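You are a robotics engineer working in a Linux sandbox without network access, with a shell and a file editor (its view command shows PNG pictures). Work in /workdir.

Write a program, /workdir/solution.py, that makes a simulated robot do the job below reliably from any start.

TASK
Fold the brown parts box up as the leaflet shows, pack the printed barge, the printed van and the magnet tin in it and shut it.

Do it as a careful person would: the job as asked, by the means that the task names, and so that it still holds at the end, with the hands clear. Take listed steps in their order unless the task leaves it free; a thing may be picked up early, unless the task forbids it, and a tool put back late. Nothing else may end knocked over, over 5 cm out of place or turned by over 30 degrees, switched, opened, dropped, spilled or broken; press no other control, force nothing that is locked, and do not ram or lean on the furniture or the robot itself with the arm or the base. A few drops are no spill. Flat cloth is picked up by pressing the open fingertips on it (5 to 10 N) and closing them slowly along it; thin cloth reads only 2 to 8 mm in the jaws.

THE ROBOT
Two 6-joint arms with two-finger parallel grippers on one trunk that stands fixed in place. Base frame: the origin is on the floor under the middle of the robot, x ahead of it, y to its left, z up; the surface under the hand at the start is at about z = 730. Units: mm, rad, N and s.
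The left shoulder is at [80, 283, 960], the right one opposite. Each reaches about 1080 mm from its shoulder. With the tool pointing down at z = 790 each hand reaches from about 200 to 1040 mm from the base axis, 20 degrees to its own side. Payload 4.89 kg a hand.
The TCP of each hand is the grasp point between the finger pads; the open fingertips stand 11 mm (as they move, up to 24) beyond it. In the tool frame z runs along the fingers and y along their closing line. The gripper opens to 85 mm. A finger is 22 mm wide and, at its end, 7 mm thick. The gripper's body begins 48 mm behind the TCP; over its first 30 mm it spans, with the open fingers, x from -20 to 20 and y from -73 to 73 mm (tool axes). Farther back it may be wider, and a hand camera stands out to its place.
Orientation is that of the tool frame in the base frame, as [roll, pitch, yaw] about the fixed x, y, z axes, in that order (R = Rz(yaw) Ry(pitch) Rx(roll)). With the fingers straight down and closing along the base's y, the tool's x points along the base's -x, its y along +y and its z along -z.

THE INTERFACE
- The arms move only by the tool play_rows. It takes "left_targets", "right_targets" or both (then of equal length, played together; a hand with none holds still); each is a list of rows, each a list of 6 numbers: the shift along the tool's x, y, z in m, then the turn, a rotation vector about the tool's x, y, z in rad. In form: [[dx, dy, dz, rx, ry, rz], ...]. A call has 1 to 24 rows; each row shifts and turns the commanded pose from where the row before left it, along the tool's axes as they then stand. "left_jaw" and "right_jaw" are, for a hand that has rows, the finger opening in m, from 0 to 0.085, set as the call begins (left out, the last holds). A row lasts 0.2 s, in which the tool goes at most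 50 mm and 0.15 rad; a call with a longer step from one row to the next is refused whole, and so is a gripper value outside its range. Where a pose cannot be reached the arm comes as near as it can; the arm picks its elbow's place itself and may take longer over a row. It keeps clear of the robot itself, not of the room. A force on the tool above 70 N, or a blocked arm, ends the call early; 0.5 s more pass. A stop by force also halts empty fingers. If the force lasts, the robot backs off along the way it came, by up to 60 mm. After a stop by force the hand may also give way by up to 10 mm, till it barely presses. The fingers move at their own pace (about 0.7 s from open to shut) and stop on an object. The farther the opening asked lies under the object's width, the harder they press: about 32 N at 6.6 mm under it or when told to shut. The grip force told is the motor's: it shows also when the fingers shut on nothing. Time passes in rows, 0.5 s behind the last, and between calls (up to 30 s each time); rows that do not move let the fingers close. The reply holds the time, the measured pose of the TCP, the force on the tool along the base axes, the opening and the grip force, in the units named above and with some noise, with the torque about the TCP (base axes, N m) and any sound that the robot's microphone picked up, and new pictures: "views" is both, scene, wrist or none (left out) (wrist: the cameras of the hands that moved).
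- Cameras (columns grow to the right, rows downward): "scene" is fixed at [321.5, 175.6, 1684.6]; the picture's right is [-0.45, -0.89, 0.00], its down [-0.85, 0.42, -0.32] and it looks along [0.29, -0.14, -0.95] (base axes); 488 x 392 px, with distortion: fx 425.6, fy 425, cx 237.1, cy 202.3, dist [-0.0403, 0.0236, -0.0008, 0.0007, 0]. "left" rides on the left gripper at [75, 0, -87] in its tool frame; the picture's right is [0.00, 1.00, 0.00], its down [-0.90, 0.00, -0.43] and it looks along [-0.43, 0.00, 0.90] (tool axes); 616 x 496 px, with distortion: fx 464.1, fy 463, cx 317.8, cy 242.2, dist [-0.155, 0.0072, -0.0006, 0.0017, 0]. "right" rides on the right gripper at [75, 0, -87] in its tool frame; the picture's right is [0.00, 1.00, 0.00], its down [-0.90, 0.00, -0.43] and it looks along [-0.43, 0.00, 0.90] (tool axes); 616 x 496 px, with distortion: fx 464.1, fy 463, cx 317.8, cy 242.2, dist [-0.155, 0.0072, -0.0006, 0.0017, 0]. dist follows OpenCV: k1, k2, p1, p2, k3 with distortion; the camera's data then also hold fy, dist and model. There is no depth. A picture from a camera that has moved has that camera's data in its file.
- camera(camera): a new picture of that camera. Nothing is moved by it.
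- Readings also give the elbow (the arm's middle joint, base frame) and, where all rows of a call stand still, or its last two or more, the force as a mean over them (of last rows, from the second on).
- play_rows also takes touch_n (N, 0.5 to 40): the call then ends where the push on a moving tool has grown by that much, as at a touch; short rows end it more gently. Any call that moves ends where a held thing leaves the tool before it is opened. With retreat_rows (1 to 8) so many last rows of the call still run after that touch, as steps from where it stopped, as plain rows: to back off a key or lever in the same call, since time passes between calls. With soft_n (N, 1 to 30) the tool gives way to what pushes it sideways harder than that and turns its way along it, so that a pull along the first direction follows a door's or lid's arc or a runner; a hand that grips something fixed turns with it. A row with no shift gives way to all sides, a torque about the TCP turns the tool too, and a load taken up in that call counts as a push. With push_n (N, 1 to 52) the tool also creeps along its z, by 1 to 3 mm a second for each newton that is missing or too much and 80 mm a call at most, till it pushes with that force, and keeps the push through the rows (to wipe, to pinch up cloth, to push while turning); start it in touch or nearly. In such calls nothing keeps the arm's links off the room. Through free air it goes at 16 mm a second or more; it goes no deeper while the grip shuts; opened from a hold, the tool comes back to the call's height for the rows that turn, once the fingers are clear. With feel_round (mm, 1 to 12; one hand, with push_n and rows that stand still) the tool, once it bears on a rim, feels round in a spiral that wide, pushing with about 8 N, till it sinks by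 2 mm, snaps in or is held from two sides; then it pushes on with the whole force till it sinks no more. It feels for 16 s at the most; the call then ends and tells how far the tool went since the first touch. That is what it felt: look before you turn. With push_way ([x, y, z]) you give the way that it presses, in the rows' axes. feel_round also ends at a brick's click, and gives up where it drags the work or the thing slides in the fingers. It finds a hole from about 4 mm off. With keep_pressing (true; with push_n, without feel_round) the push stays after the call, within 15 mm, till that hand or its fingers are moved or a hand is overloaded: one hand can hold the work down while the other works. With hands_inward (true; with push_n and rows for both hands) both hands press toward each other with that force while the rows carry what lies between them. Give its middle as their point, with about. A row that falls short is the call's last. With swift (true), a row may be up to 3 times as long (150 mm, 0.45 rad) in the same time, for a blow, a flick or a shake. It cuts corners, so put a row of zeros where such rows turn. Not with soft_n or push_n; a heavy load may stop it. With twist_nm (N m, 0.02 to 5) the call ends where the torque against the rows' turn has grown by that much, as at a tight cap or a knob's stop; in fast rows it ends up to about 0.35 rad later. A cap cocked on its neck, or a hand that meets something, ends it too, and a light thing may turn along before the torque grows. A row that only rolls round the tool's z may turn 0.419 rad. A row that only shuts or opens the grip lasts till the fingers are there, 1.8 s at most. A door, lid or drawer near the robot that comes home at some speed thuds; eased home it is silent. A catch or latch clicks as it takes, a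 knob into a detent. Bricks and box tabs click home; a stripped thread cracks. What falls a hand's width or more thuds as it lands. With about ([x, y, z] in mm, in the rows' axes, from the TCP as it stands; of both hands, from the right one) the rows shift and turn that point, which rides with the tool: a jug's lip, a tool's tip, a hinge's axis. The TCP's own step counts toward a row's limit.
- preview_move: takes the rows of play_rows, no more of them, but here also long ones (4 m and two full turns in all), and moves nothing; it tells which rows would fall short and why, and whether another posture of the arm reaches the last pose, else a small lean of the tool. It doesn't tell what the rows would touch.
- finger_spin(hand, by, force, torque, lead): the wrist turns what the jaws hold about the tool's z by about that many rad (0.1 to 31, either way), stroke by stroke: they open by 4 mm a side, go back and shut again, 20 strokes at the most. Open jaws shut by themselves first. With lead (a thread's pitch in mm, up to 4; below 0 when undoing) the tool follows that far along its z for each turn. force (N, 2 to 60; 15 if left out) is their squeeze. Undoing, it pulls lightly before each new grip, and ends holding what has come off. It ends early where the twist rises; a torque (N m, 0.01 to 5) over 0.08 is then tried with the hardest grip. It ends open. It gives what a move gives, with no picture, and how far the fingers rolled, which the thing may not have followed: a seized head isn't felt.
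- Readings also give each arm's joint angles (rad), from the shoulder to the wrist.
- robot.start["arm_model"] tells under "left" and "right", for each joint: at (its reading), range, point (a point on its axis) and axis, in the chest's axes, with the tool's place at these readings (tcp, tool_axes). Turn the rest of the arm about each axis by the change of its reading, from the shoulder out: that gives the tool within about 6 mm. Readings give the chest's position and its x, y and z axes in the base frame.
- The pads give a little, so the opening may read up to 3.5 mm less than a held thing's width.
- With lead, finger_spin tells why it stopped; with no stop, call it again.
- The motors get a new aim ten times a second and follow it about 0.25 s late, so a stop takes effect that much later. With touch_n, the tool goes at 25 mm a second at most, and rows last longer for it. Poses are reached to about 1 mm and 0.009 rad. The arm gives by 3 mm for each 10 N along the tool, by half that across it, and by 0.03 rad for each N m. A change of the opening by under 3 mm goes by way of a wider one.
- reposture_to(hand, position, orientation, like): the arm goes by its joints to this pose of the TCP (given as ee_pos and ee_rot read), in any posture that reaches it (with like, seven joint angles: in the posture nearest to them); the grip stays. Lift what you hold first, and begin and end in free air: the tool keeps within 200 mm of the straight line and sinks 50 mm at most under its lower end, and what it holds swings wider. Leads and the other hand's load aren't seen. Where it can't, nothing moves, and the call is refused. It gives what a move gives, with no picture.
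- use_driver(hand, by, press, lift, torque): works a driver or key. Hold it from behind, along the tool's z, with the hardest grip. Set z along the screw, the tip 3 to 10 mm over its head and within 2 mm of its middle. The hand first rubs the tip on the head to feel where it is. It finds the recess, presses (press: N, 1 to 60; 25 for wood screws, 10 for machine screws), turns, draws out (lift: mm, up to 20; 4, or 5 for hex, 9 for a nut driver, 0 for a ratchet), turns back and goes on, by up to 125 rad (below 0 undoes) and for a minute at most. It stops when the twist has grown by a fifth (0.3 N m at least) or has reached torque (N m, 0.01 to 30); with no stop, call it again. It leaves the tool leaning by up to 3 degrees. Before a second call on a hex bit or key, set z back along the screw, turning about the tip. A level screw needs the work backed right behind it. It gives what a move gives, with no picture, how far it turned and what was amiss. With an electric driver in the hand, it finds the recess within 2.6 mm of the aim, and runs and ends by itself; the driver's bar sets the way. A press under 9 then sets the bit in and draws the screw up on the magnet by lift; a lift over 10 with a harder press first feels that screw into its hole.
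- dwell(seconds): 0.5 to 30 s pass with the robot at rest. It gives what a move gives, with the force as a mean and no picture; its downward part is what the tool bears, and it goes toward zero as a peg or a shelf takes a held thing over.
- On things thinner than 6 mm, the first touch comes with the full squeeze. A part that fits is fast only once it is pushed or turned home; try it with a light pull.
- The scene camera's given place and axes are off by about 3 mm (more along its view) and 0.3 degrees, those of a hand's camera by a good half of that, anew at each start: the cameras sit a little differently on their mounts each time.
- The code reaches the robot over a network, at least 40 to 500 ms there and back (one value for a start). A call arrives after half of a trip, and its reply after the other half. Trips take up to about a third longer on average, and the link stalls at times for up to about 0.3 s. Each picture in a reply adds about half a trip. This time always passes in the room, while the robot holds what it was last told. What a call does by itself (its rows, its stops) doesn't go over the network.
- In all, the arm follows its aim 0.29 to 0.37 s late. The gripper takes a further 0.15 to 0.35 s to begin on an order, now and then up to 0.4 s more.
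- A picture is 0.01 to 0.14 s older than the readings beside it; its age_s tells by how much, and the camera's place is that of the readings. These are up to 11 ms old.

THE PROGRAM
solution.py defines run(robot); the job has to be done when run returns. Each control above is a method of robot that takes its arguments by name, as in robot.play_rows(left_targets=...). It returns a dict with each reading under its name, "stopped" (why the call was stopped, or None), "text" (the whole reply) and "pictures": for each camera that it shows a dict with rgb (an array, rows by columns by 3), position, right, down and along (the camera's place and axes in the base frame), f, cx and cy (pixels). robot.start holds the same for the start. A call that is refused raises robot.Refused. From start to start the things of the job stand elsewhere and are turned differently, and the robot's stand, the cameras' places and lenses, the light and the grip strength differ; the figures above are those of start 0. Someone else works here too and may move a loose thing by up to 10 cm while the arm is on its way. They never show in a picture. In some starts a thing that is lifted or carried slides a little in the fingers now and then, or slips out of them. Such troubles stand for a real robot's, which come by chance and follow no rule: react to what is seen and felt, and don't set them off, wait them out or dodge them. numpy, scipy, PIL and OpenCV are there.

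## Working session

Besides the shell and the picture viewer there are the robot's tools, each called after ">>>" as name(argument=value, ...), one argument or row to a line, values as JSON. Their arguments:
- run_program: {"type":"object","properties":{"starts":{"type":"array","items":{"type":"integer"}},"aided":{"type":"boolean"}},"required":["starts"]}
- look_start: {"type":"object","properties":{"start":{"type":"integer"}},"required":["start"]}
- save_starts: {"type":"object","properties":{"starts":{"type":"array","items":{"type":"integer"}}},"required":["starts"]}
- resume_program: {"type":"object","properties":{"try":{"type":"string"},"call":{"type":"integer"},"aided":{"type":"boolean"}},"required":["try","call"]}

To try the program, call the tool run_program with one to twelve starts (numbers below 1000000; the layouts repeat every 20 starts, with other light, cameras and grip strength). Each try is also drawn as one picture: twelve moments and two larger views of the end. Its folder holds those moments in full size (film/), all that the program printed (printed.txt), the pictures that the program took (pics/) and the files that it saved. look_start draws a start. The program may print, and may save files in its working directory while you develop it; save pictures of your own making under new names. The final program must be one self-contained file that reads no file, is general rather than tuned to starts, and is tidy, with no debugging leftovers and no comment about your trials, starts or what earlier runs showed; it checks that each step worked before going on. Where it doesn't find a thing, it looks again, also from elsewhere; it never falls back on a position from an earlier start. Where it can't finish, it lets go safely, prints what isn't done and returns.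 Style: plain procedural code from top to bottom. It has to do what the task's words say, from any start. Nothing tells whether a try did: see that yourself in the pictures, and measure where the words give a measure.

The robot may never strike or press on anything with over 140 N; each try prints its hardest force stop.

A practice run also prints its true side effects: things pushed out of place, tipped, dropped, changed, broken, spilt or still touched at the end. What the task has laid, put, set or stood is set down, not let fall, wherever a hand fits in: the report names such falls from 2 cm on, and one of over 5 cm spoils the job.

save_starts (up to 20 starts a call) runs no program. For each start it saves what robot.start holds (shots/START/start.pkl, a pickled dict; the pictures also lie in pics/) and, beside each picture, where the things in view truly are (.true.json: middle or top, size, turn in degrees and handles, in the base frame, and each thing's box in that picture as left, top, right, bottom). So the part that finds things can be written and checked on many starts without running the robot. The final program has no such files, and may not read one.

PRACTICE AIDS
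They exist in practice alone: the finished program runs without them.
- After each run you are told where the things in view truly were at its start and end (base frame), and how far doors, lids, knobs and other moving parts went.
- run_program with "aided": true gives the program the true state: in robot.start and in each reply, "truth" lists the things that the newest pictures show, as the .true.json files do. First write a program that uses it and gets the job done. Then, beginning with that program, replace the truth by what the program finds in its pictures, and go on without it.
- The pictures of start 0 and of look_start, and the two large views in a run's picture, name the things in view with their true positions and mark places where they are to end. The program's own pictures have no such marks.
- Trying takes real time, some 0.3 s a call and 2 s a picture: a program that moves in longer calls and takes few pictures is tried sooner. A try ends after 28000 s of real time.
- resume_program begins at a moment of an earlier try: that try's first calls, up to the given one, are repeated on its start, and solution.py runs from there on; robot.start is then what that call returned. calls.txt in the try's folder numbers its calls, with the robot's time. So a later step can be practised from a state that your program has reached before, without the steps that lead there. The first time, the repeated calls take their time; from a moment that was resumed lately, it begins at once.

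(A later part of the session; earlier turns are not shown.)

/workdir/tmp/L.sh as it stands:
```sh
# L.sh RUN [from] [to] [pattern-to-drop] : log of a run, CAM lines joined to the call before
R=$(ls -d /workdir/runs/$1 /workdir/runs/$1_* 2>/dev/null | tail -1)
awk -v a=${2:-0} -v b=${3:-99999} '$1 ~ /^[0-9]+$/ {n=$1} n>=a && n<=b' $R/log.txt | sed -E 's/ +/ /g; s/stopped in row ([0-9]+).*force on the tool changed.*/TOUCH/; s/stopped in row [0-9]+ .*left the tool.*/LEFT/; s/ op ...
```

>>> run_program(
  starts=[38,28,31,37,30,26,25,21],
  aided=true,
)

```text
start 38: the program ran to its end; ended at 468 s after 165 calls; force stops 0; side effects: none; picture: runs/040_start38/film.png
truly, at the start (base frame, mm): brown parts box middle [600.0, 47.0, 731.0], turned 127.0 degrees; printed barge middle [402.0, 156.0, 739.0], turned -113.0 degrees; brown parts box inside top [599.0, 46.0, 733.0], turned 127.0 degrees; printed van middle [821.0, 76.0, 739.0], turned 130.0 degrees; magnet tin middle [940.0, 43.0, 738.0], turned -134.0 degrees; parts box leaflet middle [886.0, 314.0, 863.0], turned -45.0 degrees; brown parts box right front ear middle [607.0, 183.0, 731.0], turned to -0.0 degrees (shut 90.0, open 0.0); brown parts box left back ear middle [595.0, -86.0, 731.0], turned to 0.0 degrees (shut 90.0, open 0.0); brown parts box left side middle [662.0, -36.0, 731.0], turned to -0.0 degrees (shut 90.0, open 0.0); brown parts box left lid wing middle [523.0, -127.0, 731.0], turned to 0.0 degrees (shut 90.0, open 0.0); brown parts box inner wall middle [709.0, 129.0, 731.0], turned to 0.0 degrees (shut 90.0, open 0.0); brown parts box wall top middle [688.0, 113.0, 731.0], turned to -0.0 degrees (shut 90.0, open 0.0); brown parts box right side middle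 [538.0, 131.0, 731.0], turned to -0.0 degrees (shut 90.0, open 0.0); brown parts box left front ear middle [732.0, 16.0, 731.0], turned to -0.0 degrees (shut 90.0, open 0.0); brown parts box front wall middle [667.0, 98.0, 731.0], turned to -0.0 degrees (shut 90.0, open 0.0); yellow tray middle [976.0, -262.0, 742.0], turned -45.0 degrees
truly, at the end (base frame, mm): brown parts box middle [604.0, 47.0, 731.0], turned 127.0 degrees; printed barge middle [402.0, 156.0, 739.0], turned -113.0 degrees; brown parts box inside top [603.0, 46.0, 733.0], turned 127.0 degrees; printed van middle [821.0, 76.0, 739.0], turned 130.0 degrees; magnet tin middle [940.0, 43.0, 738.0], turned -134.0 degrees; brown parts box back wall middle [537.0, -3.0, 732.0], turned to 0.1 degrees (shut 90.0, open 0.0); brown parts box left back ear middle [590.0, -33.0, 754.0], turned to 87.9 degrees (shut 90.0, open 0.0); brown parts box right back ear middle [523.0, 56.0, 753.0], turned to 86.8 degrees (shut 90.0, open 0.0); brown parts box lid middle [473.0, -50.0, 732.0], turned to -0.2 degrees (shut 90.0, open 0.0); brown parts box wall top middle [651.0, 82.0, 777.0], turned to 86.9 degrees (shut 90.0, open 0.0); brown parts box left side middle [653.0, -18.0, 754.0], turned to 90.1 degrees (shut 90.0, open 0.0); brown parts box right side middle [556.0, 112.0, 754.0], turned to 91.4 degrees (shut 90.0, open 0.0); brown parts box left lid wing middle [527.0, -127.0, 732.0], turned to -0.0 degrees (shut 90.0, open 0.0); brown parts box right lid wing middle [415.0, 24.0, 732.0], turned to 0.0 degrees (shut 90.0, open 0.0); brown parts box inner wall middle [648.0, 80.0, 755.0], turned to 92.1 degrees (shut 90.0, open 0.0); brown parts box front wall middle [654.0, 84.0, 754.0], turned to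 89.4 degrees (shut 90.0, open 0.0)
truly, parts that move: brown parts box right front ear turns from 90 (shut) to 0 (open) degrees: -0 at the start, -58.3 to 164.6 on the way, 89.6 at the end; brown parts box left back ear turns from 90 (shut) to 0 (open) degrees: 0 at the start, -59.6 to 163.4 on the way, 87.9 at the end; brown parts box left side turns from 90 (shut) to 0 (open) degrees: -0 at the start, -0 to 154.8 on the way, 90.1 at the end; brown parts box left lid wing turns from 90 (shut) to 0 (open) degrees: 0 at the start, 0 to 0 on the way, -0 at the end; brown parts box inner wall turns from 90 (shut) to 0 (open) degrees: 0 at the start, -0.5 to 105.9 on the way, 92.1 at the end; brown parts box wall top turns from 90 (shut) to 0 (open) degrees: -0 at the start, -0 to 98.2 on the way, 86.9 at the end; brown parts box right side turns from 90 (shut) to 0 (open) degrees: -0 at the start, -0 to 154.4 on the way, 91.4 at the end; brown parts box left front ear turns from 90 (shut) to 0 (open) degrees: -0 at the start, -59.7 to 159.5 on the way, 89.6 at the end
fold_front: the right arm fell short
   let_go()
    ~~~~~~^^
  File "solution.py", line 1644, in let_go
    glide(hand, backed(state.aim[hand], 90), 10)
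    ~~~~~^^^^^^^^^^^^^^^^^^^^^^^^^^^^^^^^^^^^^^^
  File "solution.py", line 851, in glide
    raise Trouble(f'the {hand} arm fell short')
<run_path>.Trouble: the right arm fell short

start 28: the program ran to its end; ended at 447 s after 156 calls; force stops 0; side effects: none; picture: runs/040_start28/film.png
truly, at the start (base frame, mm): brown parts box middle [626.0, -57.0, 731.0], turned -31.0 degrees; printed barge middle [440.0, 83.0, 739.0], turned -97.0 degrees; brown parts box inside top [627.0, -55.0, 733.0], turned -31.0 degrees; printed van middle [789.0, -259.0, 739.0], turned -179.0 degrees; magnet tin middle [808.0, -132.0, 738.0], turned -107.0 degrees; brown parts box right front ear middle [671.0, -185.0, 731.0], turned to -0.0 degrees (shut 90.0, open 0.0); brown parts box left lid wing middle [631.0, 133.0, 731.0], turned to 0.0 degrees (shut 90.0, open 0.0); brown parts box left back ear middle [580.0, 68.0, 731.0], turned to 0.0 degrees (shut 90.0, open 0.0); brown parts box inner wall middle [557.0, -173.0, 731.0], turned to 0.0 degrees (shut 90.0, open 0.0); brown parts box wall top middle [570.0, -151.0, 731.0], turned to -0.0 degrees (shut 90.0, open 0.0); brown parts box left side middle [537.0, -3.0, 731.0], turned to 0.0 degrees (shut 90.0, open 0.0); brown parts box front wall middle [583.0, -129.0, 731.0], turned to -0.0 degrees (shut 90.0, open 0.0); brown parts box lid middle [710.0, 83.0, 731.0], turned to -0.0 degrees (shut 90.0, open 0.0); brown parts box back wall middle [670.0, 15.0, 731.0], turned to -0.0 degrees (shut 90.0, open 0.0); brown parts box right side middle [716.0, -110.0, 731.0], turned to 0.0 degrees (shut 90.0, open 0.0); brown parts box lid flap middle [749.0, 147.0, 731.0], turned to 0.0 degrees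 (shut 90.0, open 0.0)
truly, at the end (base frame, mm): brown parts box middle [633.0, -49.0, 731.0], turned -32.0 degrees; printed barge middle [440.0, 83.0, 739.0], turned -97.0 degrees; brown parts box inside top [634.0, -48.0, 733.0], turned -32.0 degrees; printed van middle [789.0, -259.0, 739.0], turned -179.0 degrees; magnet tin middle [808.0, -132.0, 738.0], turned -107.0 degrees; brown parts box wall top middle [602.0, -99.0, 777.0], turned to 81.0 degrees (shut 90.0, open 0.0); brown parts box inner wall middle [604.0, -96.0, 755.0], turned to 98.0 degrees (shut 90.0, open 0.0); brown parts box front wall middle [600.0, -102.0, 754.0], turned to 89.4 degrees (shut 90.0, open 0.0); brown parts box right front ear middle [646.0, -127.0, 754.0], turned to 89.6 degrees (shut 90.0, open 0.0); brown parts box left front ear middle [557.0, -71.0, 753.0], turned to 89.6 degrees (shut 90.0, open 0.0); brown parts box left back ear middle [617.0, 30.0, 753.0], turned to 89.1 degrees (shut 90.0, open 0.0); brown parts box back wall middle [677.0, 22.0, 732.0], turned to 0.1 degrees (shut 90.0, open 0.0); brown parts box right back ear middle [711.0, -30.0, 754.0], turned to 89.0 degrees (shut 90.0, open 0.0); brown parts box right side middle [702.0, -93.0, 754.0], turned to 89.9 degrees (shut 90.0, open 0.0); brown parts box left side middle [564.0, -6.0, 754.0], turned to 91.6 degrees (shut 90.0, open 0.0); brown parts box lid middle [719.0, 89.0, 732.0], turned to -0.1 degrees (shut 90.0, open 0.0)
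truly, parts that move: brown parts box right front ear turns from 90 (shut) to 0 (open) degrees: -0 at the start, -43.5 to 162.1 on the way, 89.6 at the end; brown parts box left lid wing turns from 90 (shut) to 0 (open) degrees: 0 at the start, 0 to 0 on the way, 0 at the end; brown parts box left back ear turns from 90 (shut) to 0 (open) degrees: 0 at the start, -55.1 to 165.9 on the way, 89.1 at the end; brown parts box inner wall turns from 90 (shut) to 0 (open) degrees: 0 at the start, 0 to 108.1 on the way, 98 at the end; brown parts box wall top turns from 90 (shut) to 0 (open) degrees: -0 at the start, -0 to 98.2 on the way, 81 at the end; brown parts box left side turns from 90 (shut) to 0 (open) degrees: 0 at the start, 0 to 153.5 on the way, 91.6 at the end; brown parts box front wall turns from 90 (shut) to 0 (open) degrees: -0 at the start, -0 to 90.6 on the way, 89.4 at the end; brown parts box lid turns from 90 (shut) to 0 (open) degrees: -0 at the start, -0.4 to -0 on the way, -0.1 at the end
fold_front: the left arm fell short
    let_go()
    ~~~~~~^^
  File "solution.py", line 1644, in let_go
    glide(hand, backed(state.aim[hand], 90), 10)
    ~~~~~^^^^^^^^^^^^^^^^^^^^^^^^^^^^^^^^^^^^^^^
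  File "solution.py", line 851, in glide
    raise Trouble(f'the {hand} arm fell short')
<run_path>.Trouble: the left arm fell short

start 31: the program ran to its end; ended at 448 s after 166 calls; force stops 0; side effects: none; picture: runs/040_start31/film.png
truly, at the start (base frame, mm): brown parts box middle [629.0, 71.0, 731.0], turned -70.0 degrees; printed barge middle [549.0, 279.0, 739.0], turned -166.0 degrees; brown parts box inside top [631.0, 72.0, 733.0], turned -70.0 degrees; printed van middle [761.0, -141.0, 739.0], turned 179.0 degrees; magnet tin middle [927.0, -118.0, 738.0], turned -22.0 degrees; brown parts box left back ear middle [673.0, 197.0, 731.0], turned to 0.0 degrees (shut 90.0, open 0.0); brown parts box left side middle [594.0, 169.0, 731.0], turned to 0.0 degrees (shut 90.0, open 0.0); brown parts box left lid wing middle [754.0, 215.0, 731.0], turned to 0.0 degrees (shut 90.0, open 0.0); brown parts box back wall middle [709.0, 100.0, 731.0], turned to -0.0 degrees (shut 90.0, open 0.0); parts box leaflet middle [919.0, 303.0, 863.0], turned -47.0 degrees; brown parts box right front ear middle [583.0, -56.0, 731.0], turned to -0.0 degrees (shut 90.0, open 0.0); brown parts box left front ear middle [513.0, 140.0, 731.0], turned to -0.0 degrees (shut 90.0, open 0.0); brown parts box lid middle [783.0, 126.0, 731.0], turned to -0.0 degrees (shut 90.0, open 0.0); brown parts box lid flap middle [853.0, 152.0, 731.0], turned to 0.0 degrees (shut 90.0, open 0.0); brown parts box right side middle [665.0, -27.0, 731.0], turned to 0.0 degrees (shut 90.0, open 0.0); brown parts box inner wall middle [502.0, 26.0, 731.0], turned to 0.0 degrees (shut 90.0, open 0.0)
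truly, at the end (base frame, mm): brown parts box middle [620.0, 56.0, 732.0], turned -70.0 degrees; printed barge middle [549.0, 279.0, 739.0], turned -166.0 degrees; brown parts box inside top [621.0, 57.0, 733.0], turned -70.0 degrees; printed van middle [761.0, -141.0, 739.0], turned 179.0 degrees; magnet tin middle [927.0, -118.0, 738.0], turned -22.0 degrees; brown parts box inner wall middle [555.0, 32.0, 781.0], turned to 79.9 degrees (shut 90.0, open 0.0); brown parts box right back ear middle [697.0, 25.0, 753.0], turned to 83.0 degrees (shut 90.0, open 0.0); brown parts box right side middle [648.0, -20.0, 754.0], turned to 91.2 degrees (shut 90.0, open 0.0); brown parts box left back ear middle [656.0, 128.0, 753.0], turned to 88.4 degrees (shut 90.0, open 0.0); brown parts box wall top middle [536.0, 25.0, 771.0], turned to 30.0 degrees (shut 90.0, open 0.0); brown parts box right front ear middle [582.0, -13.0, 753.0], turned to 88.3 degrees (shut 90.0, open 0.0); brown parts box left side middle [592.0, 132.0, 754.0], turned to 91.8 degrees (shut 90.0, open 0.0); brown parts box back wall middle [699.0, 85.0, 732.0], turned to 0.1 degrees (shut 90.0, open 0.0); brown parts box left front ear middle [547.0, 85.0, 753.0], turned to 88.8 degrees (shut 90.0, open 0.0); brown parts box front wall middle [549.0, 30.0, 749.0], turned to 52.2 degrees (shut 90.0, open 0.0); brown parts box lid middle [773.0, 112.0, 732.0], turned to -0.1 degrees (shut 90.0, open 0.0)
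truly, parts that move: brown parts box left back ear turns from 90 (shut) to 0 (open) degrees: 0 at the start, -58.4 to 164.6 on the way, 88.4 at the end; brown parts box left side turns from 90 (shut) to 0 (open) degrees: 0 at the start, 0 to 154.5 on the way, 91.8 at the end; brown parts box left lid wing turns from 90 (shut) to 0 (open) degrees: 0 at the start, 0 to 0 on the way, -0 at the end; brown parts box back wall turns from 90 (shut) to 0 (open) degrees: -0 at the start, -0 to 3.8 on the way, 0.1 at the end; brown parts box right front ear turns from 90 (shut) to 0 (open) degrees: -0 at the start, -58.4 to 161.4 on the way, 88.3 at the end; brown parts box left front ear turns from 90 (shut) to 0 (open) degrees: -0 at the start, -58.5 to 165.9 on the way, 88.8 at the end; brown parts box lid turns from 90 (shut) to 0 (open) degrees: -0 at the start, -0.3 to -0 on the way, -0.1 at the end; brown parts box lid flap turns from 90 (shut) to 0 (open) degrees: 0 at the start, 0 to 0 on the way, -0 at the end
fold_front: the front wall did not stay folded
guments)
  File "solution.py", line 1820, in fold_front
    confirm(['front wall'], (0, 10), slack=7)
    ~~~~~~~^^^^^^^^^^^^^^^^^^^^^^^^^^^^^^^^^^
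  File "solution.py", line 1064, in confirm
    raise Trouble(f'the {name} did not stay folded')
<run_path>.Trouble: the front wall did not stay folded

start 37: the program ran to its end; ended at 543 s after 178 calls; force stops 0; side effects: none; picture: runs/040_start37/film.png
truly, at the start (base frame, mm): brown parts box middle [555.0, -34.0, 731.0], turned -37.0 degrees; printed barge middle [416.0, 135.0, 739.0], turned -168.0 degrees; brown parts box inside top [556.0, -32.0, 733.0], turned -37.0 degrees; printed van middle [740.0, -65.0, 739.0], turned -167.0 degrees; magnet tin middle [818.0, 21.0, 738.0], turned -101.0 degrees; parts box leaflet middle [873.0, 267.0, 863.0], turned -48.0 degrees; brown parts box right front ear middle [585.0, -166.0, 731.0], turned to -0.0 degrees (shut 90.0, open 0.0); brown parts box right side middle [638.0, -97.0, 731.0], turned to 0.0 degrees (shut 90.0, open 0.0); brown parts box lid flap middle [700.0, 155.0, 731.0], turned to 0.0 degrees (shut 90.0, open 0.0); brown parts box left lid wing middle [582.0, 155.0, 731.0], turned to 0.0 degrees (shut 90.0, open 0.0); brown parts box right back ear middle [689.0, -30.0, 731.0], turned to 0.0 degrees (shut 90.0, open 0.0); brown parts box lid middle [654.0, 96.0, 731.0], turned to -0.0 degrees (shut 90.0, open 0.0); brown parts box front wall middle [504.0, -101.0, 731.0], turned to -0.0 degrees (shut 90.0, open 0.0); brown parts box wall top middle [489.0, -121.0, 731.0], turned to -0.0 degrees (shut 90.0, open 0.0); brown parts box inner wall middle [473.0, -142.0, 731.0], turned to -0.0 degrees (shut 90.0, open 0.0); brown parts box right lid wing middle [730.0, 41.0, 731.0], turned to 0.0 degrees (shut 90.0, open 0.0)
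truly, at the end (base frame, mm): brown parts box middle [578.0, 1.0, 731.0], turned -38.0 degrees; printed barge middle [416.0, 135.0, 739.0], turned -168.0 degrees; brown parts box inside top [579.0, 3.0, 733.0], turned -38.0 degrees; printed van middle [770.0, -96.0, 739.0], turned -169.0 degrees; magnet tin middle [818.0, 21.0, 738.0], turned -101.0 degrees; brown parts box inner wall middle [536.0, -52.0, 779.0], turned to 79.7 degrees (shut 90.0, open 0.0); brown parts box right back ear middle [658.0, 13.0, 753.0], turned to 88.8 degrees (shut 90.0, open 0.0); brown parts box right side middle [642.0, -49.0, 754.0], turned to 91.1 degrees (shut 90.0, open 0.0); brown parts box wall top middle [523.0, -69.0, 771.0], turned to 33.6 degrees (shut 90.0, open 0.0); brown parts box left back ear middle [571.0, 82.0, 753.0], turned to 88.5 degrees (shut 90.0, open 0.0); brown parts box front wall middle [531.0, -58.0, 749.0], turned to 52.1 degrees (shut 90.0, open 0.0); brown parts box left side middle [514.0, 52.0, 754.0], turned to 91.3 degrees (shut 90.0, open 0.0); brown parts box back wall middle [630.0, 68.0, 732.0], turned to 0.3 degrees (shut 90.0, open 0.0); brown parts box lid middle [679.0, 130.0, 732.0], turned to -0.4 degrees (shut 90.0, open 0.0); brown parts box right lid wing middle [754.0, 74.0, 732.0], turned to 0.0 degrees (shut 90.0, open 0.0); brown parts box left lid wing middle [607.0, 190.0, 732.0], turned to 0.0 degrees (shut 90.0, open 0.0)
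truly, parts that move: brown parts box right front ear turns from 90 (shut) to 0 (open) degrees: -0 at the start, -51.9 to 163.8 on the way, 88.7 at the end; brown parts box right side turns from 90 (shut) to 0 (open) degrees: 0 at the start, 0 to 152.6 on the way, 91.1 at the end; brown parts box lid flap turns from 90 (shut) to 0 (open) degrees: 0 at the start, 0 to 0 on the way, 0 at the end; brown parts box left lid wing turns from 90 (shut) to 0 (open) degrees: 0 at the start, 0 to 0 on the way, 0 at the end; brown parts box right back ear turns from 90 (shut) to 0 (open) degrees: 0 at the start, -51.9 to 164.7 on the way, 88.8 at the end; brown parts box lid turns from 90 (shut) to 0 (open) degrees: -0 at the start, -0.7 to -0 on the way, -0.4 at the end; brown parts box front wall turns from 90 (shut) to 0 (open) degrees: -0 at the start, -0 to 90.9 on the way, 52.1 at the end; brown parts box wall top turns from 90 (shut) to 0 (open) degrees: -0 at the start, -0 to 59.6 on the way, 33.6 at the end
fold_front: the front wall did not stay folded
guments)
  File "solution.py", line 1820, in fold_front
    confirm(['front wall'], (0, 10), slack=7)
    ~~~~~~~^^^^^^^^^^^^^^^^^^^^^^^^^^^^^^^^^^
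  File "solution.py", line 1064, in confirm
    raise Trouble(f'the {name} did not stay folded')
<run_path>.Trouble: the front wall did not stay folded

start 30: the program ran to its end; ended at 462 s after 166 calls; force stops 0; side effects: none; picture: runs/040_start30/film.png
truly, at the start (base frame, mm): brown parts box middle [593.0, 105.0, 731.0], turned 13.0 degrees; printed barge middle [396.0, 168.0, 739.0], turned -114.0 degrees; brown parts box inside top [593.0, 106.0, 733.0], turned 13.0 degrees; printed van middle [754.0, -138.0, 739.0], turned 134.0 degrees; magnet tin middle [766.0, -24.0, 738.0], turned 137.0 degrees; brown parts box inner wall middle [624.0, -28.0, 731.0], turned to 0.0 degrees (shut 90.0, open 0.0); brown parts box wall top middle [619.0, -3.0, 731.0], turned to -0.0 degrees (shut 90.0, open 0.0); brown parts box front wall middle [613.0, 22.0, 731.0], turned to -0.0 degrees (shut 90.0, open 0.0); brown parts box left front ear middle [512.0, -4.0, 731.0], turned to -0.0 degrees (shut 90.0, open 0.0); brown parts box right front ear middle [715.0, 44.0, 731.0], turned to -0.0 degrees (shut 90.0, open 0.0); brown parts box right lid wing middle [647.0, 287.0, 731.0], turned to 0.0 degrees (shut 90.0, open 0.0); parts box leaflet middle [857.0, 328.0, 863.0], turned -49.0 degrees; brown parts box lid middle [556.0, 264.0, 731.0], turned to -0.0 degrees (shut 90.0, open 0.0); brown parts box right back ear middle [676.0, 210.0, 731.0], turned to 0.0 degrees (shut 90.0, open 0.0); brown parts box lid flap middle [539.0, 336.0, 731.0], turned to 0.0 degrees (shut 90.0, open 0.0); brown parts box back wall middle [574.0, 187.0, 731.0], turned to -0.0 degrees (shut 90.0, open 0.0)
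truly, at the end (base frame, mm): brown parts box middle [599.0, 106.0, 732.0], turned 13.0 degrees; printed barge middle [396.0, 168.0, 739.0], turned -114.0 degrees; brown parts box inside top [599.0, 108.0, 733.0], turned 13.0 degrees; printed van middle [754.0, -138.0, 739.0], turned 134.0 degrees; magnet tin middle [766.0, -24.0, 738.0], turned 137.0 degrees; brown parts box right side middle [679.0, 124.0, 754.0], turned to 90.3 degrees (shut 90.0, open 0.0); brown parts box right front ear middle [664.0, 61.0, 754.0], turned to 88.7 degrees (shut 90.0, open 0.0); brown parts box right back ear middle [641.0, 177.0, 754.0], turned to 87.3 degrees (shut 90.0, open 0.0); brown parts box inner wall middle [625.0, -9.0, 764.0], turned to 60.0 degrees (shut 90.0, open 0.0); brown parts box left front ear middle [561.0, 37.0, 753.0], turned to 88.6 degrees (shut 90.0, open 0.0); brown parts box left side middle [520.0, 89.0, 754.0], turned to 91.5 degrees (shut 90.0, open 0.0); brown parts box left back ear middle [532.0, 152.0, 753.0], turned to 87.5 degrees (shut 90.0, open 0.0); brown parts box front wall middle [618.0, 25.0, 736.0], turned to 12.5 degrees (shut 90.0, open 0.0); brown parts box wall top middle [623.0, 0.0, 742.0], turned to 0.3 degrees (shut 90.0, open 0.0); brown parts box back wall middle [581.0, 189.0, 732.0], turned to 0.1 degrees (shut 90.0, open 0.0); brown parts box lid middle [564.0, 266.0, 732.0], turned to -0.1 degrees (shut 90.0, open 0.0)
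truly, parts that move: brown parts box inner wall turns from 90 (shut) to 0 (open) degrees: 0 at the start, 0 to 102.5 on the way, 60 at the end; brown parts box wall top turns from 90 (shut) to 0 (open) degrees: -0 at the start, -0 to 14.4 on the way, 0.3 at the end; brown parts box front wall turns from 90 (shut) to 0 (open) degrees: -0 at the start, -0.3 to 90.6 on the way, 12.5 at the end; brown parts box left front ear turns from 90 (shut) to 0 (open) degrees: -0 at the start, -54.1 to 164.5 on the way, 88.6 at the end; brown parts box right front ear turns from 90 (shut) to 0 (open) degrees: -0 at the start, -48.3 to 164.7 on the way, 88.7 at the end; brown parts box right lid wing turns from 90 (shut) to 0 (open) degrees: 0 at the start, 0 to 0 on the way, -0 at the end; brown parts box lid turns from 90 (shut) to 0 (open) degrees: -0 at the start, -0.2 to -0 on the way, -0.1 at the end; brown parts box right back ear turns from 90 (shut) to 0 (open) degrees: 0 at the start, -48.3 to 162.2 on the way, 87.3 at the end
fold_front: the front wall did not stay folded
guments)
  File "solution.py", line 1820, in fold_front
    confirm(['front wall'], (0, 10), slack=7)
    ~~~~~~~^^^^^^^^^^^^^^^^^^^^^^^^^^^^^^^^^^
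  File "solution.py", line 1064, in confirm
    raise Trouble(f'the {name} did not stay folded')
<run_path>.Trouble: the front wall did not stay folded

start 26: the program ran to its end; ended at 428 s after 164 calls; force stops 0; side effects: none; picture: runs/040_start26/film.png
truly, at the start (base frame, mm): brown parts box middle [600.0, -71.0, 731.0], turned -22.0 degrees; printed barge middle [479.0, 138.0, 739.0], turned 132.0 degrees; brown parts box inside top [601.0, -69.0, 733.0], turned -22.0 degrees; printed van middle [800.0, -114.0, 739.0], turned -150.0 degrees; magnet tin middle [759.0, -343.0, 738.0], turned -76.0 degrees; brown parts box left lid wing middle [576.0, 118.0, 731.0], turned to 0.0 degrees (shut 90.0, open 0.0); brown parts box left back ear middle [536.0, 46.0, 731.0], turned to 0.0 degrees (shut 90.0, open 0.0); brown parts box lid middle [662.0, 80.0, 731.0], turned to -0.0 degrees (shut 90.0, open 0.0); brown parts box lid flap middle [690.0, 149.0, 731.0], turned to 0.0 degrees (shut 90.0, open 0.0); brown parts box back wall middle [632.0, 7.0, 731.0], turned to -0.0 degrees (shut 90.0, open 0.0); brown parts box left side middle [504.0, -31.0, 731.0], turned to 0.0 degrees (shut 90.0, open 0.0); brown parts box inner wall middle [549.0, -196.0, 731.0], turned to 0.0 degrees (shut 90.0, open 0.0); brown parts box wall top middle [559.0, -173.0, 731.0], turned to -0.0 degrees (shut 90.0, open 0.0); brown parts box front wall middle [568.0, -149.0, 731.0], turned to -0.0 degrees (shut 90.0, open 0.0); brown parts box right lid wing middle [749.0, 48.0, 731.0], turned to 0.0 degrees (shut 90.0, open 0.0); parts box leaflet middle [860.0, 228.0, 863.0], turned -46.0 degrees
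truly, at the end (base frame, mm): brown parts box middle [606.0, -90.0, 731.0], turned -22.0 degrees; printed barge middle [479.0, 138.0, 739.0], turned 132.0 degrees; brown parts box inside top [606.0, -88.0, 733.0], turned -22.0 degrees; printed van middle [800.0, -114.0, 739.0], turned -150.0 degrees; magnet tin middle [759.0, -343.0, 738.0], turned -76.0 degrees; brown parts box inner wall middle [580.0, -153.0, 780.0], turned to 78.9 degrees (shut 90.0, open 0.0); brown parts box wall top middle [572.0, -173.0, 771.0], turned to 32.7 degrees (shut 90.0, open 0.0); brown parts box front wall middle [577.0, -160.0, 749.0], turned to 52.1 degrees (shut 90.0, open 0.0); brown parts box right front ear middle [633.0, -164.0, 754.0], turned to 88.7 degrees (shut 90.0, open 0.0); brown parts box left front ear middle [535.0, -125.0, 753.0], turned to 88.5 degrees (shut 90.0, open 0.0); brown parts box right side middle [682.0, -121.0, 754.0], turned to 89.1 degrees (shut 90.0, open 0.0); brown parts box back wall middle [638.0, -12.0, 732.0], turned to 0.1 degrees (shut 90.0, open 0.0); brown parts box left back ear middle [577.0, -15.0, 753.0], turned to 89.0 degrees (shut 90.0, open 0.0); brown parts box left side middle [531.0, -59.0, 754.0], turned to 91.9 degrees (shut 90.0, open 0.0); brown parts box right back ear middle [681.0, -56.0, 754.0], turned to 86.7 degrees (shut 90.0, open 0.0); brown parts box lid middle [667.0, 62.0, 732.0], turned to -0.1 degrees (shut 90.0, open 0.0)
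truly, parts that move: brown parts box left lid wing turns from 90 (shut) to 0 (open) degrees: 0 at the start, 0 to 0 on the way, -0 at the end; brown parts box left back ear turns from 90 (shut) to 0 (open) degrees: 0 at the start, -59.5 to 166.5 on the way, 89 at the end; brown parts box lid turns from 90 (shut) to 0 (open) degrees: -0 at the start, -0.4 to -0 on the way, -0.1 at the end; brown parts box lid flap turns from 90 (shut) to 0 (open) degrees: 0 at the start, 0 to 0 on the way, -0 at the end; brown parts box back wall turns from 90 (shut) to 0 (open) degrees: -0 at the start, -0 to 4.4 on the way, 0.1 at the end; brown parts box left side turns from 90 (shut) to 0 (open) degrees: 0 at the start, 0 to 154.8 on the way, 91.9 at the end; brown parts box inner wall turns from 90 (shut) to 0 (open) degrees: 0 at the start, 0 to 136.7 on the way, 78.9 at the end; brown parts box wall top turns from 90 (shut) to 0 (open) degrees: -0 at the start, -0 to 58 on the way, 32.7 at the end
fold_front: the left arm fell short
    let_go()
    ~~~~~~^^
  File "solution.py", line 1644, in let_go
    glide(hand, backed(state.aim[hand], 90), 10)
    ~~~~~^^^^^^^^^^^^^^^^^^^^^^^^^^^^^^^^^^^^^^^
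  File "solution.py", line 851, in glide
    raise Trouble(f'the {hand} arm fell short')
<run_path>.Trouble: the left arm fell short

start 25: the program ran to its end; ended at 417 s after 164 calls; force stops 0; side effects: none; picture: runs/040_start25/film.png
truly, at the start (base frame, mm): brown parts box middle [593.0, 63.0, 731.0], turned -80.0 degrees; printed barge middle [465.0, 215.0, 739.0], turned -133.0 degrees; brown parts box inside top [594.0, 64.0, 733.0], turned -80.0 degrees; printed van middle [744.0, -90.0, 739.0], turned 139.0 degrees; magnet tin middle [872.0, -106.0, 738.0], turned 98.0 degrees; brown parts box right side middle [610.0, -39.0, 731.0], turned to 0.0 degrees (shut 90.0, open 0.0); brown parts box left back ear middle [658.0, 180.0, 731.0], turned to 0.0 degrees (shut 90.0, open 0.0); brown parts box right front ear middle [524.0, -54.0, 731.0], turned to -0.0 degrees (shut 90.0, open 0.0); parts box leaflet middle [856.0, 361.0, 863.0], turned -48.0 degrees; brown parts box left lid wing middle [741.0, 183.0, 731.0], turned to 0.0 degrees (shut 90.0, open 0.0); brown parts box left side middle [576.0, 166.0, 731.0], turned to 0.0 degrees (shut 90.0, open 0.0); brown parts box right back ear middle [692.0, -25.0, 731.0], turned to 0.0 degrees (shut 90.0, open 0.0); brown parts box back wall middle [676.0, 77.0, 731.0], turned to -0.0 degrees (shut 90.0, open 0.0); brown parts box lid middle [754.0, 90.0, 731.0], turned to -0.0 degrees (shut 90.0, open 0.0); brown parts box left front ear middle [490.0, 152.0, 731.0], turned to -0.0 degrees (shut 90.0, open 0.0); brown parts box right lid wing middle [772.0, -2.0, 731.0], turned to 0.0 degrees (shut 90.0, open 0.0)
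truly, at the end (base frame, mm): brown parts box middle [596.0, 63.0, 731.0], turned -81.0 degrees; printed barge middle [465.0, 215.0, 739.0], turned -133.0 degrees; brown parts box inside top [598.0, 63.0, 733.0], turned -81.0 degrees; printed van middle [744.0, -90.0, 739.0], turned 139.0 degrees; magnet tin middle [872.0, -106.0, 738.0], turned 98.0 degrees; brown parts box inner wall middle [528.0, 52.0, 782.0], turned to 70.5 degrees (shut 90.0, open 0.0); brown parts box right back ear middle [664.0, 17.0, 754.0], turned to 86.4 degrees (shut 90.0, open 0.0); brown parts box right side middle [609.0, -18.0, 754.0], turned to 90.7 degrees (shut 90.0, open 0.0); brown parts box left back ear middle [645.0, 128.0, 754.0], turned to 88.4 degrees (shut 90.0, open 0.0); brown parts box wall top middle [508.0, 48.0, 771.0], turned to 36.1 degrees (shut 90.0, open 0.0); brown parts box right front ear middle [546.0, 1.0, 754.0], turned to 87.8 degrees (shut 90.0, open 0.0); brown parts box left side middle [583.0, 144.0, 754.0], turned to 88.8 degrees (shut 90.0, open 0.0); brown parts box back wall middle [679.0, 76.0, 732.0], turned to 0.1 degrees (shut 90.0, open 0.0); brown parts box left front ear middle [528.0, 106.0, 755.0], turned to 86.4 degrees (shut 90.0, open 0.0); brown parts box front wall middle [522.0, 50.0, 749.0], turned to 52.1 degrees (shut 90.0, open 0.0); brown parts box lid middle [757.0, 89.0, 732.0], turned to -0.1 degrees (shut 90.0, open 0.0)
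truly, parts that move: brown parts box right side turns from 90 (shut) to 0 (open) degrees: 0 at the start, 0 to 153.8 on the way, 90.7 at the end; brown parts box left back ear turns from 90 (shut) to 0 (open) degrees: 0 at the start, -42 to 165.8 on the way, 88.4 at the end; brown parts box right front ear turns from 90 (shut) to 0 (open) degrees: -0 at the start, -56.1 to 164.3 on the way, 87.8 at the end; brown parts box left lid wing turns from 90 (shut) to 0 (open) degrees: 0 at the start, 0 to 0 on the way, -0 at the end; brown parts box left side turns from 90 (shut) to 0 (open) degrees: 0 at the start, 0 to 149.9 on the way, 88.8 at the end; brown parts box right back ear turns from 90 (shut) to 0 (open) degrees: 0 at the start, -56 to 162.1 on the way, 86.4 at the end; brown parts box back wall turns from 90 (shut) to 0 (open) degrees: -0 at the start, -0 to 0.7 on the way, 0.1 at the end; brown parts box lid turns from 90 (shut) to 0 (open) degrees: -0 at the start, -0.2 to -0 on the way, -0.1 at the end
fold_front: the front wall did not stay folded
guments)
  File "solution.py", line 1820, in fold_front
    confirm(['front wall'], (0, 10), slack=7)
    ~~~~~~~^^^^^^^^^^^^^^^^^^^^^^^^^^^^^^^^^^
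  File "solution.py", line 1064, in confirm
    raise Trouble(f'the {name} did not stay folded')
<run_path>.Trouble: the front wall did not stay folded

start 21: the program ran to its end; ended at 457 s after 167 calls; force stops 0; side effects: none; picture: runs/040_start21/film.png
truly, at the start (base frame, mm): brown parts box middle [558.0, -9.0, 731.0], turned -46.0 degrees; printed barge middle [360.0, 94.0, 739.0], turned 172.0 degrees; brown parts box inside top [559.0, -7.0, 733.0], turned -46.0 degrees; printed van middle [674.0, -198.0, 739.0], turned -97.0 degrees; magnet tin middle [844.0, -260.0, 738.0], turned -115.0 degrees; brown parts box right front ear middle [568.0, -144.0, 731.0], turned to -0.0 degrees (shut 90.0, open 0.0); brown parts box left back ear middle [546.0, 124.0, 731.0], turned to 0.0 degrees (shut 90.0, open 0.0); brown parts box left lid wing middle [613.0, 174.0, 731.0], turned to 0.0 degrees (shut 90.0, open 0.0); brown parts box left side middle [486.0, 66.0, 731.0], turned to 0.0 degrees (shut 90.0, open 0.0); brown parts box back wall middle [619.0, 50.0, 731.0], turned to -0.0 degrees (shut 90.0, open 0.0); brown parts box lid middle [676.0, 105.0, 731.0], turned to -0.0 degrees (shut 90.0, open 0.0); brown parts box inner wall middle [460.0, -103.0, 731.0], turned to 0.0 degrees (shut 90.0, open 0.0); brown parts box right side middle [630.0, -83.0, 731.0], turned to 0.0 degrees (shut 90.0, open 0.0); brown parts box wall top middle [479.0, -85.0, 731.0], turned to -0.0 degrees (shut 90.0, open 0.0); brown parts box lid flap middle [729.0, 157.0, 731.0], turned to 0.0 degrees (shut 90.0, open 0.0); brown parts box left front ear middle [423.0, 6.0, 731.0], turned to -0.0 degrees (shut 90.0, open 0.0)
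truly, at the end (base frame, mm): brown parts box middle [549.0, -26.0, 731.0], turned -46.0 degrees; printed barge middle [430.0, 165.0, 739.0], turned 170.0 degrees; brown parts box inside top [550.0, -25.0, 733.0], turned -46.0 degrees; printed van middle [674.0, -198.0, 739.0], turned -97.0 degrees; magnet tin middle [844.0, -260.0, 738.0], turned -115.0 degrees; brown parts box inner wall middle [499.0, -74.0, 781.0], turned to 78.1 degrees (shut 90.0, open 0.0); brown parts box right back ear middle [631.0, -25.0, 753.0], turned to 86.1 degrees (shut 90.0, open 0.0); brown parts box left back ear middle [552.0, 54.0, 753.0], turned to 89.4 degrees (shut 90.0, open 0.0); brown parts box right side middle [605.0, -85.0, 754.0], turned to 91.1 degrees (shut 90.0, open 0.0); brown parts box left side middle [493.0, 32.0, 754.0], turned to 91.4 degrees (shut 90.0, open 0.0); brown parts box wall top middle [484.0, -89.0, 771.0], turned to 30.7 degrees (shut 90.0, open 0.0); brown parts box right front ear middle [543.0, -105.0, 753.0], turned to 88.2 degrees (shut 90.0, open 0.0); brown parts box back wall middle [610.0, 32.0, 732.0], turned to 0.1 degrees (shut 90.0, open 0.0); brown parts box left front ear middle [470.0, -29.0, 753.0], turned to 89.1 degrees (shut 90.0, open 0.0); brown parts box front wall middle [495.0, -79.0, 749.0], turned to 52.2 degrees (shut 90.0, open 0.0); brown parts box lid middle [666.0, 87.0, 732.0], turned to -0.1 degrees (shut 90.0, open 0.0)
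truly, parts that move: brown parts box right front ear turns from 90 (shut) to 0 (open) degrees: -0 at the start, -58 to 160.7 on the way, 88.2 at the end; brown parts box left back ear turns from 90 (shut) to 0 (open) degrees: 0 at the start, -53.8 to 166.4 on the way, 89.4 at the end; brown parts box left lid wing turns from 90 (shut) to 0 (open) degrees: 0 at the start, 0 to 0 on the way, -0 at the end; brown parts box left side turns from 90 (shut) to 0 (open) degrees: 0 at the start, 0 to 153.1 on the way, 91.4 at the end; brown parts box back wall turns from 90 (shut) to 0 (open) degrees: -0 at the start, -0 to 4 on the way, 0.1 at the end; brown parts box lid turns from 90 (shut) to 0 (open) degrees: -0 at the start, -0.2 to -0 on the way, -0.1 at the end; brown parts box inner wall turns from 90 (shut) to 0 (open) degrees: 0 at the start, 0 to 137 on the way, 78.1 at the end; brown parts box right side turns from 90 (shut) to 0 (open) degrees: 0 at the start, 0 to 154.3 on the way, 91.1 at the end
fold_front: the front wall did not stay folded
guments)
  File "solution.py", line 1820, in fold_front
    confirm(['front wall'], (0, 10), slack=7)
    ~~~~~~~^^^^^^^^^^^^^^^^^^^^^^^^^^^^^^^^^^
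  File "solution.py", line 1064, in confirm
    raise Trouble(f'the {name} did not stay folded')
<run_path>.Trouble: the front wall did not stay folded
```

```bash
cd /workdir; export DROP='((l|r)be|(l|r)fe|(l|r)s)=[0-9-]+ ?'; for r in 38 28 31 26 30; do echo "=== $r"; a=$(grep "CHECKPOINT j2" runs/040_start$r/log.txt | awk '{print $5}'); sh tmp/L.sh 040_start$r $a $((a+80)) | grep -E "^[0-9]+ (fold_front|lift_edge|push_and|pin)|!!" | sed -E 's/<fold_front//; s/fold_front //' | cut -c1-125 | sed -n '2,4p;6,40p'; done
```

```text
=== 38
100 pin r [ 1.5 50.4 28.2] F[-0.3 5.7 31.1] 
107 lift_edge l [ 2.8 -169.4 26.3] F[-0.4 -0.3 0.7] 
108 push_and_lift l [ 2.4 -168.6 26.6] F[ 3.4 -13.1 0.2] 
110 lift_edge l [ -0.3 -143.8 70.5] F[ 0.2 1.1 -0.3] 
111 lift_edge l [ 1.1 -176.4 71.1] F[ 0.3 -0.6 -0.5] 
114 lift_edge l [ 0. -170.8 24. ] F[0.9 1.7 2.4] 
115 push_and_lift l [ -0.3 -168.7 24.1] F[ -1.9 -10.1 3.2] 
116 push_and_lift l [ -0.2 -168.5 24.1] F[ -2.3 -13.7 2.6] 
117 push_and_lift l [ -0.3 -139.9 60.7] F[-0.3 -4. 2.7] 
118 lift_edge l [ 0.4 -143.7 65.9] F[ 0.2 -1.2 0.1] 
119 lift_edge l [ 0.9 -173. 67.1] F[0.4 0.2 0.6] | iw=2 wt=24
122 l [ 0.7 -93.3 98.4] F[ 0.7 -1.9 0.6] | fw=55 iw=9 wt=45
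124 l [ 0.2 -30.9 76.6] F[-0.6 -2. 2.6] | fw=91 iw=11 wt=74
126 l [ 0.1 -27.8 65.3] F[-0.5 -0.1 5.9] | fw=91 iw=11 wt=96
128 l [ 0.2 -25.4 35.3] F[0.6 1.9 1.9] | fw=90 iw=52 wt=98
130 l [ 0.3 -28.2 33.3] F[1. 6.5 0.5] | fw=89 iw=60 wt=98
132 l [ 0.4 -29.4 33.4] F[-0.6 13.3 3. ] | fw=89 iw=62 wt=97
134 l [ 1. -32.8 33.5] F[-2.8 21.7 3.8] | fw=88 iw=72 wt=90
136 l [ 1. -37.8 34.4] F[ 1.8 19.5 6.3] | fw=88 iw=87 wt=80
138 l [ 0.7 -43.7 34.8] F[ 4.2 21.2 7.9] | fw=90 iw=106 wt=70
140 l [ 0.4 -47.6 34.2] F[ 3.1 22.4 6.3] | fw=90 iw=104 wt=76
142 l [ 0.1 -48.9 34.1] F[ 1.1 29.5 5.1] | fw=90 iw=102 wt=79
144 l [ -0. -50. 34.1] F[-0.9 33.6 6.2] | fw=90 iw=100 wt=80
146 l [ -0.2 -50.6 33.5] F[ 3.2 33.8 17.6] | fw=90 iw=98 wt=82
148 l [ -0.9 -50.7 28.2] F[ 2. 30.7 15.7] | fw=90 iw=96 wt=85
150 l [ -0.9 -50.9 27.4] F[ 5.3 29.2 24.4] | fw=90 iw=94 wt=87
152 l [ -1. -51.2 27.2] F[ 5.9 32.6 32.7] | fw=90 iw=93 wt=87
154 l [ -1.1 -51.2 27.2] F[ 3.6 25.9 30.1] | fw=90 iw=93 wt=87
156 l [ -1. -51.2 27.1] F[ 3.2 17.2 31. ] | fw=90 iw=93 wt=87
158 l [ -1.1 -51.1 27.1] F[ 3.6 12.2 28.9] | fw=90 iw=93 wt=87
160 l [ -0.4 -34.7 27.4] F[-2.1 -5.9 12.7] | fw=89 iw=92 wt=87
!! fold_front: the right arm fell short
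=== 28
110 pin l [-1.3 52.4 28.4] F[-8. -2.7 27.2] 
116 lift_edge r [ 2.3 -171.7 23.6] F[0.2 0.1 1.1] 
117 push_and_lift r [ 0.8 -166.1 23.8] F[ 2. -6.6 4.9] 
119 push_and_lift r [ -0.1 -137.5 62.8] F[-0.1 -5.2 1.5] 
120 lift_edge r [ 0.2 -142.9 67.8] F[-0.4 -1.7 0. ] 
121 lift_edge r [ -0.2 -173. 67.4] F[-0. -0.1 0.3] | iw=19 wt=6
124 r [ -0.5 -91.3 100.1] F[-1.2 -2.6 2.8] | fw=54 iw=39 wt=18
126 r [ -0.3 -31.3 79.5] F[ 1.3 -1.6 2.8] | fw=91 iw=42 wt=43
128 r [ 0.3 -27.2 67.8] F[-0.6 -0.6 5.7] | fw=91 iw=39 wt=73
130 r [ -0.2 -23.8 37.4] F[0.6 2.1 2.9] | fw=90 iw=54 wt=98
132 r [ -0.4 -24.8 35.6] F[-1.1 9.6 0.4] | fw=89 iw=61 wt=97
134 r [ -0.6 -27.1 36. ] F[ 1.5 20.4 0.3] | fw=89 iw=64 wt=95
136 r [ 0. -31.7 38.6] F[ 0.3 20. 4.3] | fw=88 iw=77 wt=86
138 r [ 0.2 -35.7 38.9] F[ 1. 22.9 4.6] | fw=89 iw=92 wt=77
140 r [ 0.1 -41. 38.9] F[-0.6 19.5 5.6] | fw=90 iw=108 wt=70
142 r [ -0.3 -43.4 38.6] F[ 1.2 28.6 3.2] | fw=90 iw=108 wt=73
144 r [ -0.3 -44.7 38.5] F[ 1.2 31.8 1.6] | fw=90 iw=106 wt=74
146 r [ -0.3 -46.6 38.5] F[ 0.9 35.1 0.4] | fw=90 iw=105 wt=75
148 r [ -0.3 -47.2 38.1] F[-0.5 31.2 10.9] | fw=90 iw=102 wt=78
150 r [ -0.1 -47. 33.8] F[-0.1 30.2 14.5] heard: click, click | fw=90 iw=100 wt=81
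152 r [ 1.1 -36.8 31.8] F[-0. -0.4 -1.1] | fw=89 iw=98 wt=81
!! fold_front: the left arm fell short
=== 31
109 pin l [-0.5 52.4 28.4] F[-4.1 -6.2 28.1] 
115 lift_edge r [ -1.1 -171.2 23.9] F[-0.5 -1. 1.5] 
116 push_and_lift r [ -0.5 -168.8 23.8] F[ 0.4 -16.5 9.2] 
118 lift_edge r [ -0.2 -145.7 66.4] F[ 0.3 -1.2 0.6] 
119 lift_edge r [ -0. -176. 66.4] F[ 0.2 0.6 -0.7] | iw=28 wt=1
122 r [ 1.1 -92.1 98.5] F[-0.8 -1.6 0.8] | fw=53 iw=51 wt=11
124 r [ 0.8 -31.8 78.2] F[ 0.9 -2.4 3.1] | fw=91 iw=75 wt=15
126 r [ 0.3 -26.9 65.9] F[-0.1 -0.2 4.4] | fw=90 iw=105 wt=16
128 r [ 0.2 -24.1 35.5] F[1.2 2.2 0.7] | fw=89 iw=135 wt=12
130 r [ 0.7 -26.1 31.7] F[-3. 10.6 -6.3] | fw=91 iw=140 wt=13
132 r [ 0.9 -30.6 31.3] F[-0.1 15.3 -7.2] | bw=2 fw=91 iw=136 wt=25
134 r [ 1.4 -36.1 32.2] F[-0.5 15. -6.6] | bw=3 fw=91 iw=130 wt=41
136 r [ 1.5 -40.6 33.2] F[-1.9 18. -4.6] | bw=4 fw=91 iw=125 wt=52
138 r [ 2.3 -44.1 31.4] F[ -0.8 26.4 -10.6] | bw=3 fw=91 iw=124 wt=55
140 r [ 2. -46.2 31.4] F[ 0.4 28.7 -11.3] | bw=3 fw=91 iw=123 wt=56
142 r [ 1.5 -47.3 31.2] F[ 0.8 32.9 -11.2] | bw=3 fw=91 iw=123 wt=56
144 r [ 1.7 -48.5 28.9] F[-0.9 24.3 -4. ] | bw=3 fw=91 iw=123 wt=56
146 r [ 1.7 -49.1 27.3] F[ 1.9 19.9 3.9] | bw=2 fw=91 iw=122 wt=57
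148 r [ 1.7 -49.1 27.3] F[ 0.7 20.1 11.7] | bw=2 fw=91 iw=122 wt=58
150 r [ 1.6 -49. 27.1] F[ 2.1 17.6 21.8] | bw=2 fw=91 iw=121 wt=58
152 r [ 1.5 -48.9 27.1] F[ 4.2 9. 25.1] | bw=2 fw=91 iw=121 wt=58
154 r [ 1.4 -48.4 27. ] F[ 4.2 -3.1 29. ] | bw=2 fw=91 iw=121 wt=58
156 r [ 1.4 -47.7 27. ] F[ 4.8 -7.7 30.1] | bw=2 fw=91 iw=121 wt=58
158 r [ -0.1 -27.5 27.5] F[-0.6 -5.9 14.3] | bw=2 fw=86 iw=106 wt=42
!! fold_front: the front wall did not stay folded
=== 26
109 pin l [-1.5 52.9 28.3] F[-9. -0.4 28.3] 
115 lift_edge r [ 0.1 -171.3 23.8] F[ 0.2 -0.1 1.1] 
116 push_and_lift r [ 0.2 -168.4 24.2] F[ -1.6 -16.6 6.6] 
118 lift_edge r [ -0.1 -146.1 65.4] F[-1.5 -1.6 -0.9] 
119 lift_edge r [ -0.5 -176.1 66.1] F[ 0.6 -0.2 1.1] | iw=25 wt=2
122 r [ -0.1 -91.8 99. ] F[ 2.6 -2.5 0.7] | fw=55 iw=47 wt=12
124 r [ 1. -31.2 78.3] F[ 0.2 -1.4 3.5] | fw=91 iw=72 wt=17
126 r [ 1.4 -26.4 67.5] F[ 1. -0.9 4.4] | fw=91 iw=97 wt=19
128 r [ 1. -24.2 36.4] F[0.3 2.4 1.6] | fw=88 iw=130 wt=15
130 r [ 0.6 -25.8 32.7] F[ 3.1 9.4 -5.7] | fw=90 iw=137 wt=13
132 r [ 0.3 -30.2 32. ] F[ 2.2 13.2 -6.3] | bw=2 fw=91 iw=137 wt=20
134 r [ 0.2 -35.9 33.9] F[ 1.9 15.6 -6.2] | bw=4 fw=91 iw=132 wt=34
136 r [ -0.1 -41.2 33.5] F[ 1.5 16. -5.1] | bw=4 fw=91 iw=128 wt=46
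138 r [ 0. -44.6 32.4] F[ 1.6 26.1 -7.4] | bw=4 fw=91 iw=125 wt=52
140 r [ -0. -47. 32.3] F[ 0.9 29.9 -8.8] | bw=3 fw=91 iw=125 wt=53
142 r [ -0.2 -49.5 31.5] F[ 1. 31.7 -10.6] | bw=3 fw=91 iw=124 wt=55
144 r [ -0.2 -50.5 31.4] F[ 0.1 33.9 -12.1] | bw=3 fw=91 iw=124 wt=55
146 r [ 0.1 -51.8 28.8] F[-0.6 27.4 -4.9] | bw=3 fw=91 iw=123 wt=56
148 r [ 0.1 -52. 27.2] F[-1.1 25.9 2.1] | bw=2 fw=91 iw=123 wt=57
150 r [ 0. -51.9 27.1] F[-3.9 20.2 15.9] | bw=2 fw=91 iw=122 wt=57
152 r [ 0. -51.9 27. ] F[-3.4 22.9 25.9] | bw=2 fw=91 iw=121 wt=58
154 r [ 0.1 -51.8 27. ] F[-5.6 10. 30.1] | bw=2 fw=91 iw=121 wt=58
156 r [ 0.2 -51.4 27. ] F[-8.3 1.7 31.1] | bw=2 fw=91 iw=121 wt=58
158 r [ 0.5 -50.7 27. ] F[-7.7 -3.4 30.4] | bw=2 fw=91 iw=121 wt=58
160 r [ 1.9 -30.8 27.6] F[ 0.6 -5.2 12.4] | bw=2 fw=87 iw=108 wt=44
!! fold_front: the left arm fell short
=== 30
102 pin l [ 0.9 52.2 28.3] F[-6.5 0. 30.5] 
109 lift_edge r [ -1. -171.6 24.2] F[-1.3 -1. 4.1] 
110 push_and_lift r [ -0.7 -170.7 24.1] F[ -2.7 -17.2 5. ] 
112 lift_edge r [ 0.1 -146.4 66. ] F[ 1.3 -1.9 0.8] 
113 lift_edge r [ -0.6 -176.3 65.9] F[ 0.3 -0.8 0. ] | iw=32
116 r [ -0.6 -90.2 99. ] F[ 0.3 -1.7 -0.4] | fw=58 iw=52 wt=9
118 r [ 0.6 -31.1 78.2] F[-0.6 -2.6 5.1] | fw=91 iw=75 wt=14
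120 r [ 0.3 -26.2 65.7] F[ 0.4 -0.2 4.3] | fw=91 iw=102 wt=13
122 r [ -0.7 -24.7 35.2] F[-0.4 -0.2 0.2] | fw=50 iw=61
124 r [ -0.7 -27.4 34.1] F[ 0.2 -0.1 0.6] | fw=50 iw=61
126 r [ 0.2 -33.2 33.5] F[-0.1 -0.2 0.2] | fw=50 iw=61
128 r [ -0.8 -39.4 33.4] F[0.5 0.2 0. ] | fw=50 iw=61
130 r [ -0.6 -45.6 34.2] F[-0.6 0.2 -0.5] | fw=50 iw=61
132 r [ -0.5 -52.2 34. ] F[ 0.4 -0.3 1.2] | fw=50 iw=61
134 r [ -1. -58.1 34. ] F[-0.5 -0.8 0. ] | fw=48 iw=61
136 r [ -0.7 -63.7 33.7] F[0.6 2. 0.6] | fw=33 iw=60
138 r [ -0.8 -69.7 34. ] F[-0.7 1.6 1.3] | fw=24 iw=60
140 r [ -0.9 -76. 33.9] F[-0.4 1.3 0.6] | fw=19 iw=60
142 r [ -0.7 -82.3 33.5] F[ 0.2 -0.1 0.6] | fw=15 iw=60
144 r [ -0.3 -87.4 29.2] F[-0.2 2.9 3.1] | fw=6 iw=60
146 r [ -0.2 -87.8 27.7] F[-1.5 0.2 10.2] | iw=60
148 r [ -0.2 -87.9 27.5] F[-4.6 -2.6 20.3] | iw=60
150 r [ -0.1 -87.9 27.3] F[-7.5 -3.3 29.5] | iw=60
152 r [ -0.1 -87.6 27.4] F[ -7.7 -11. 28.6] | iw=60
154 r [ 0.9 -85.9 27.3] F[ -6.3 -14.4 29.9] | iw=60
156 r [ 1.6 -82.3 27.5] F[ -4.1 -14.7 28.3] | iw=60
158 r [ 1.9 -58.7 27.5] F[ 0.4 -7.1 13.3] | fw=12 iw=60
!! fold_front: the front wall did not stay folded
```

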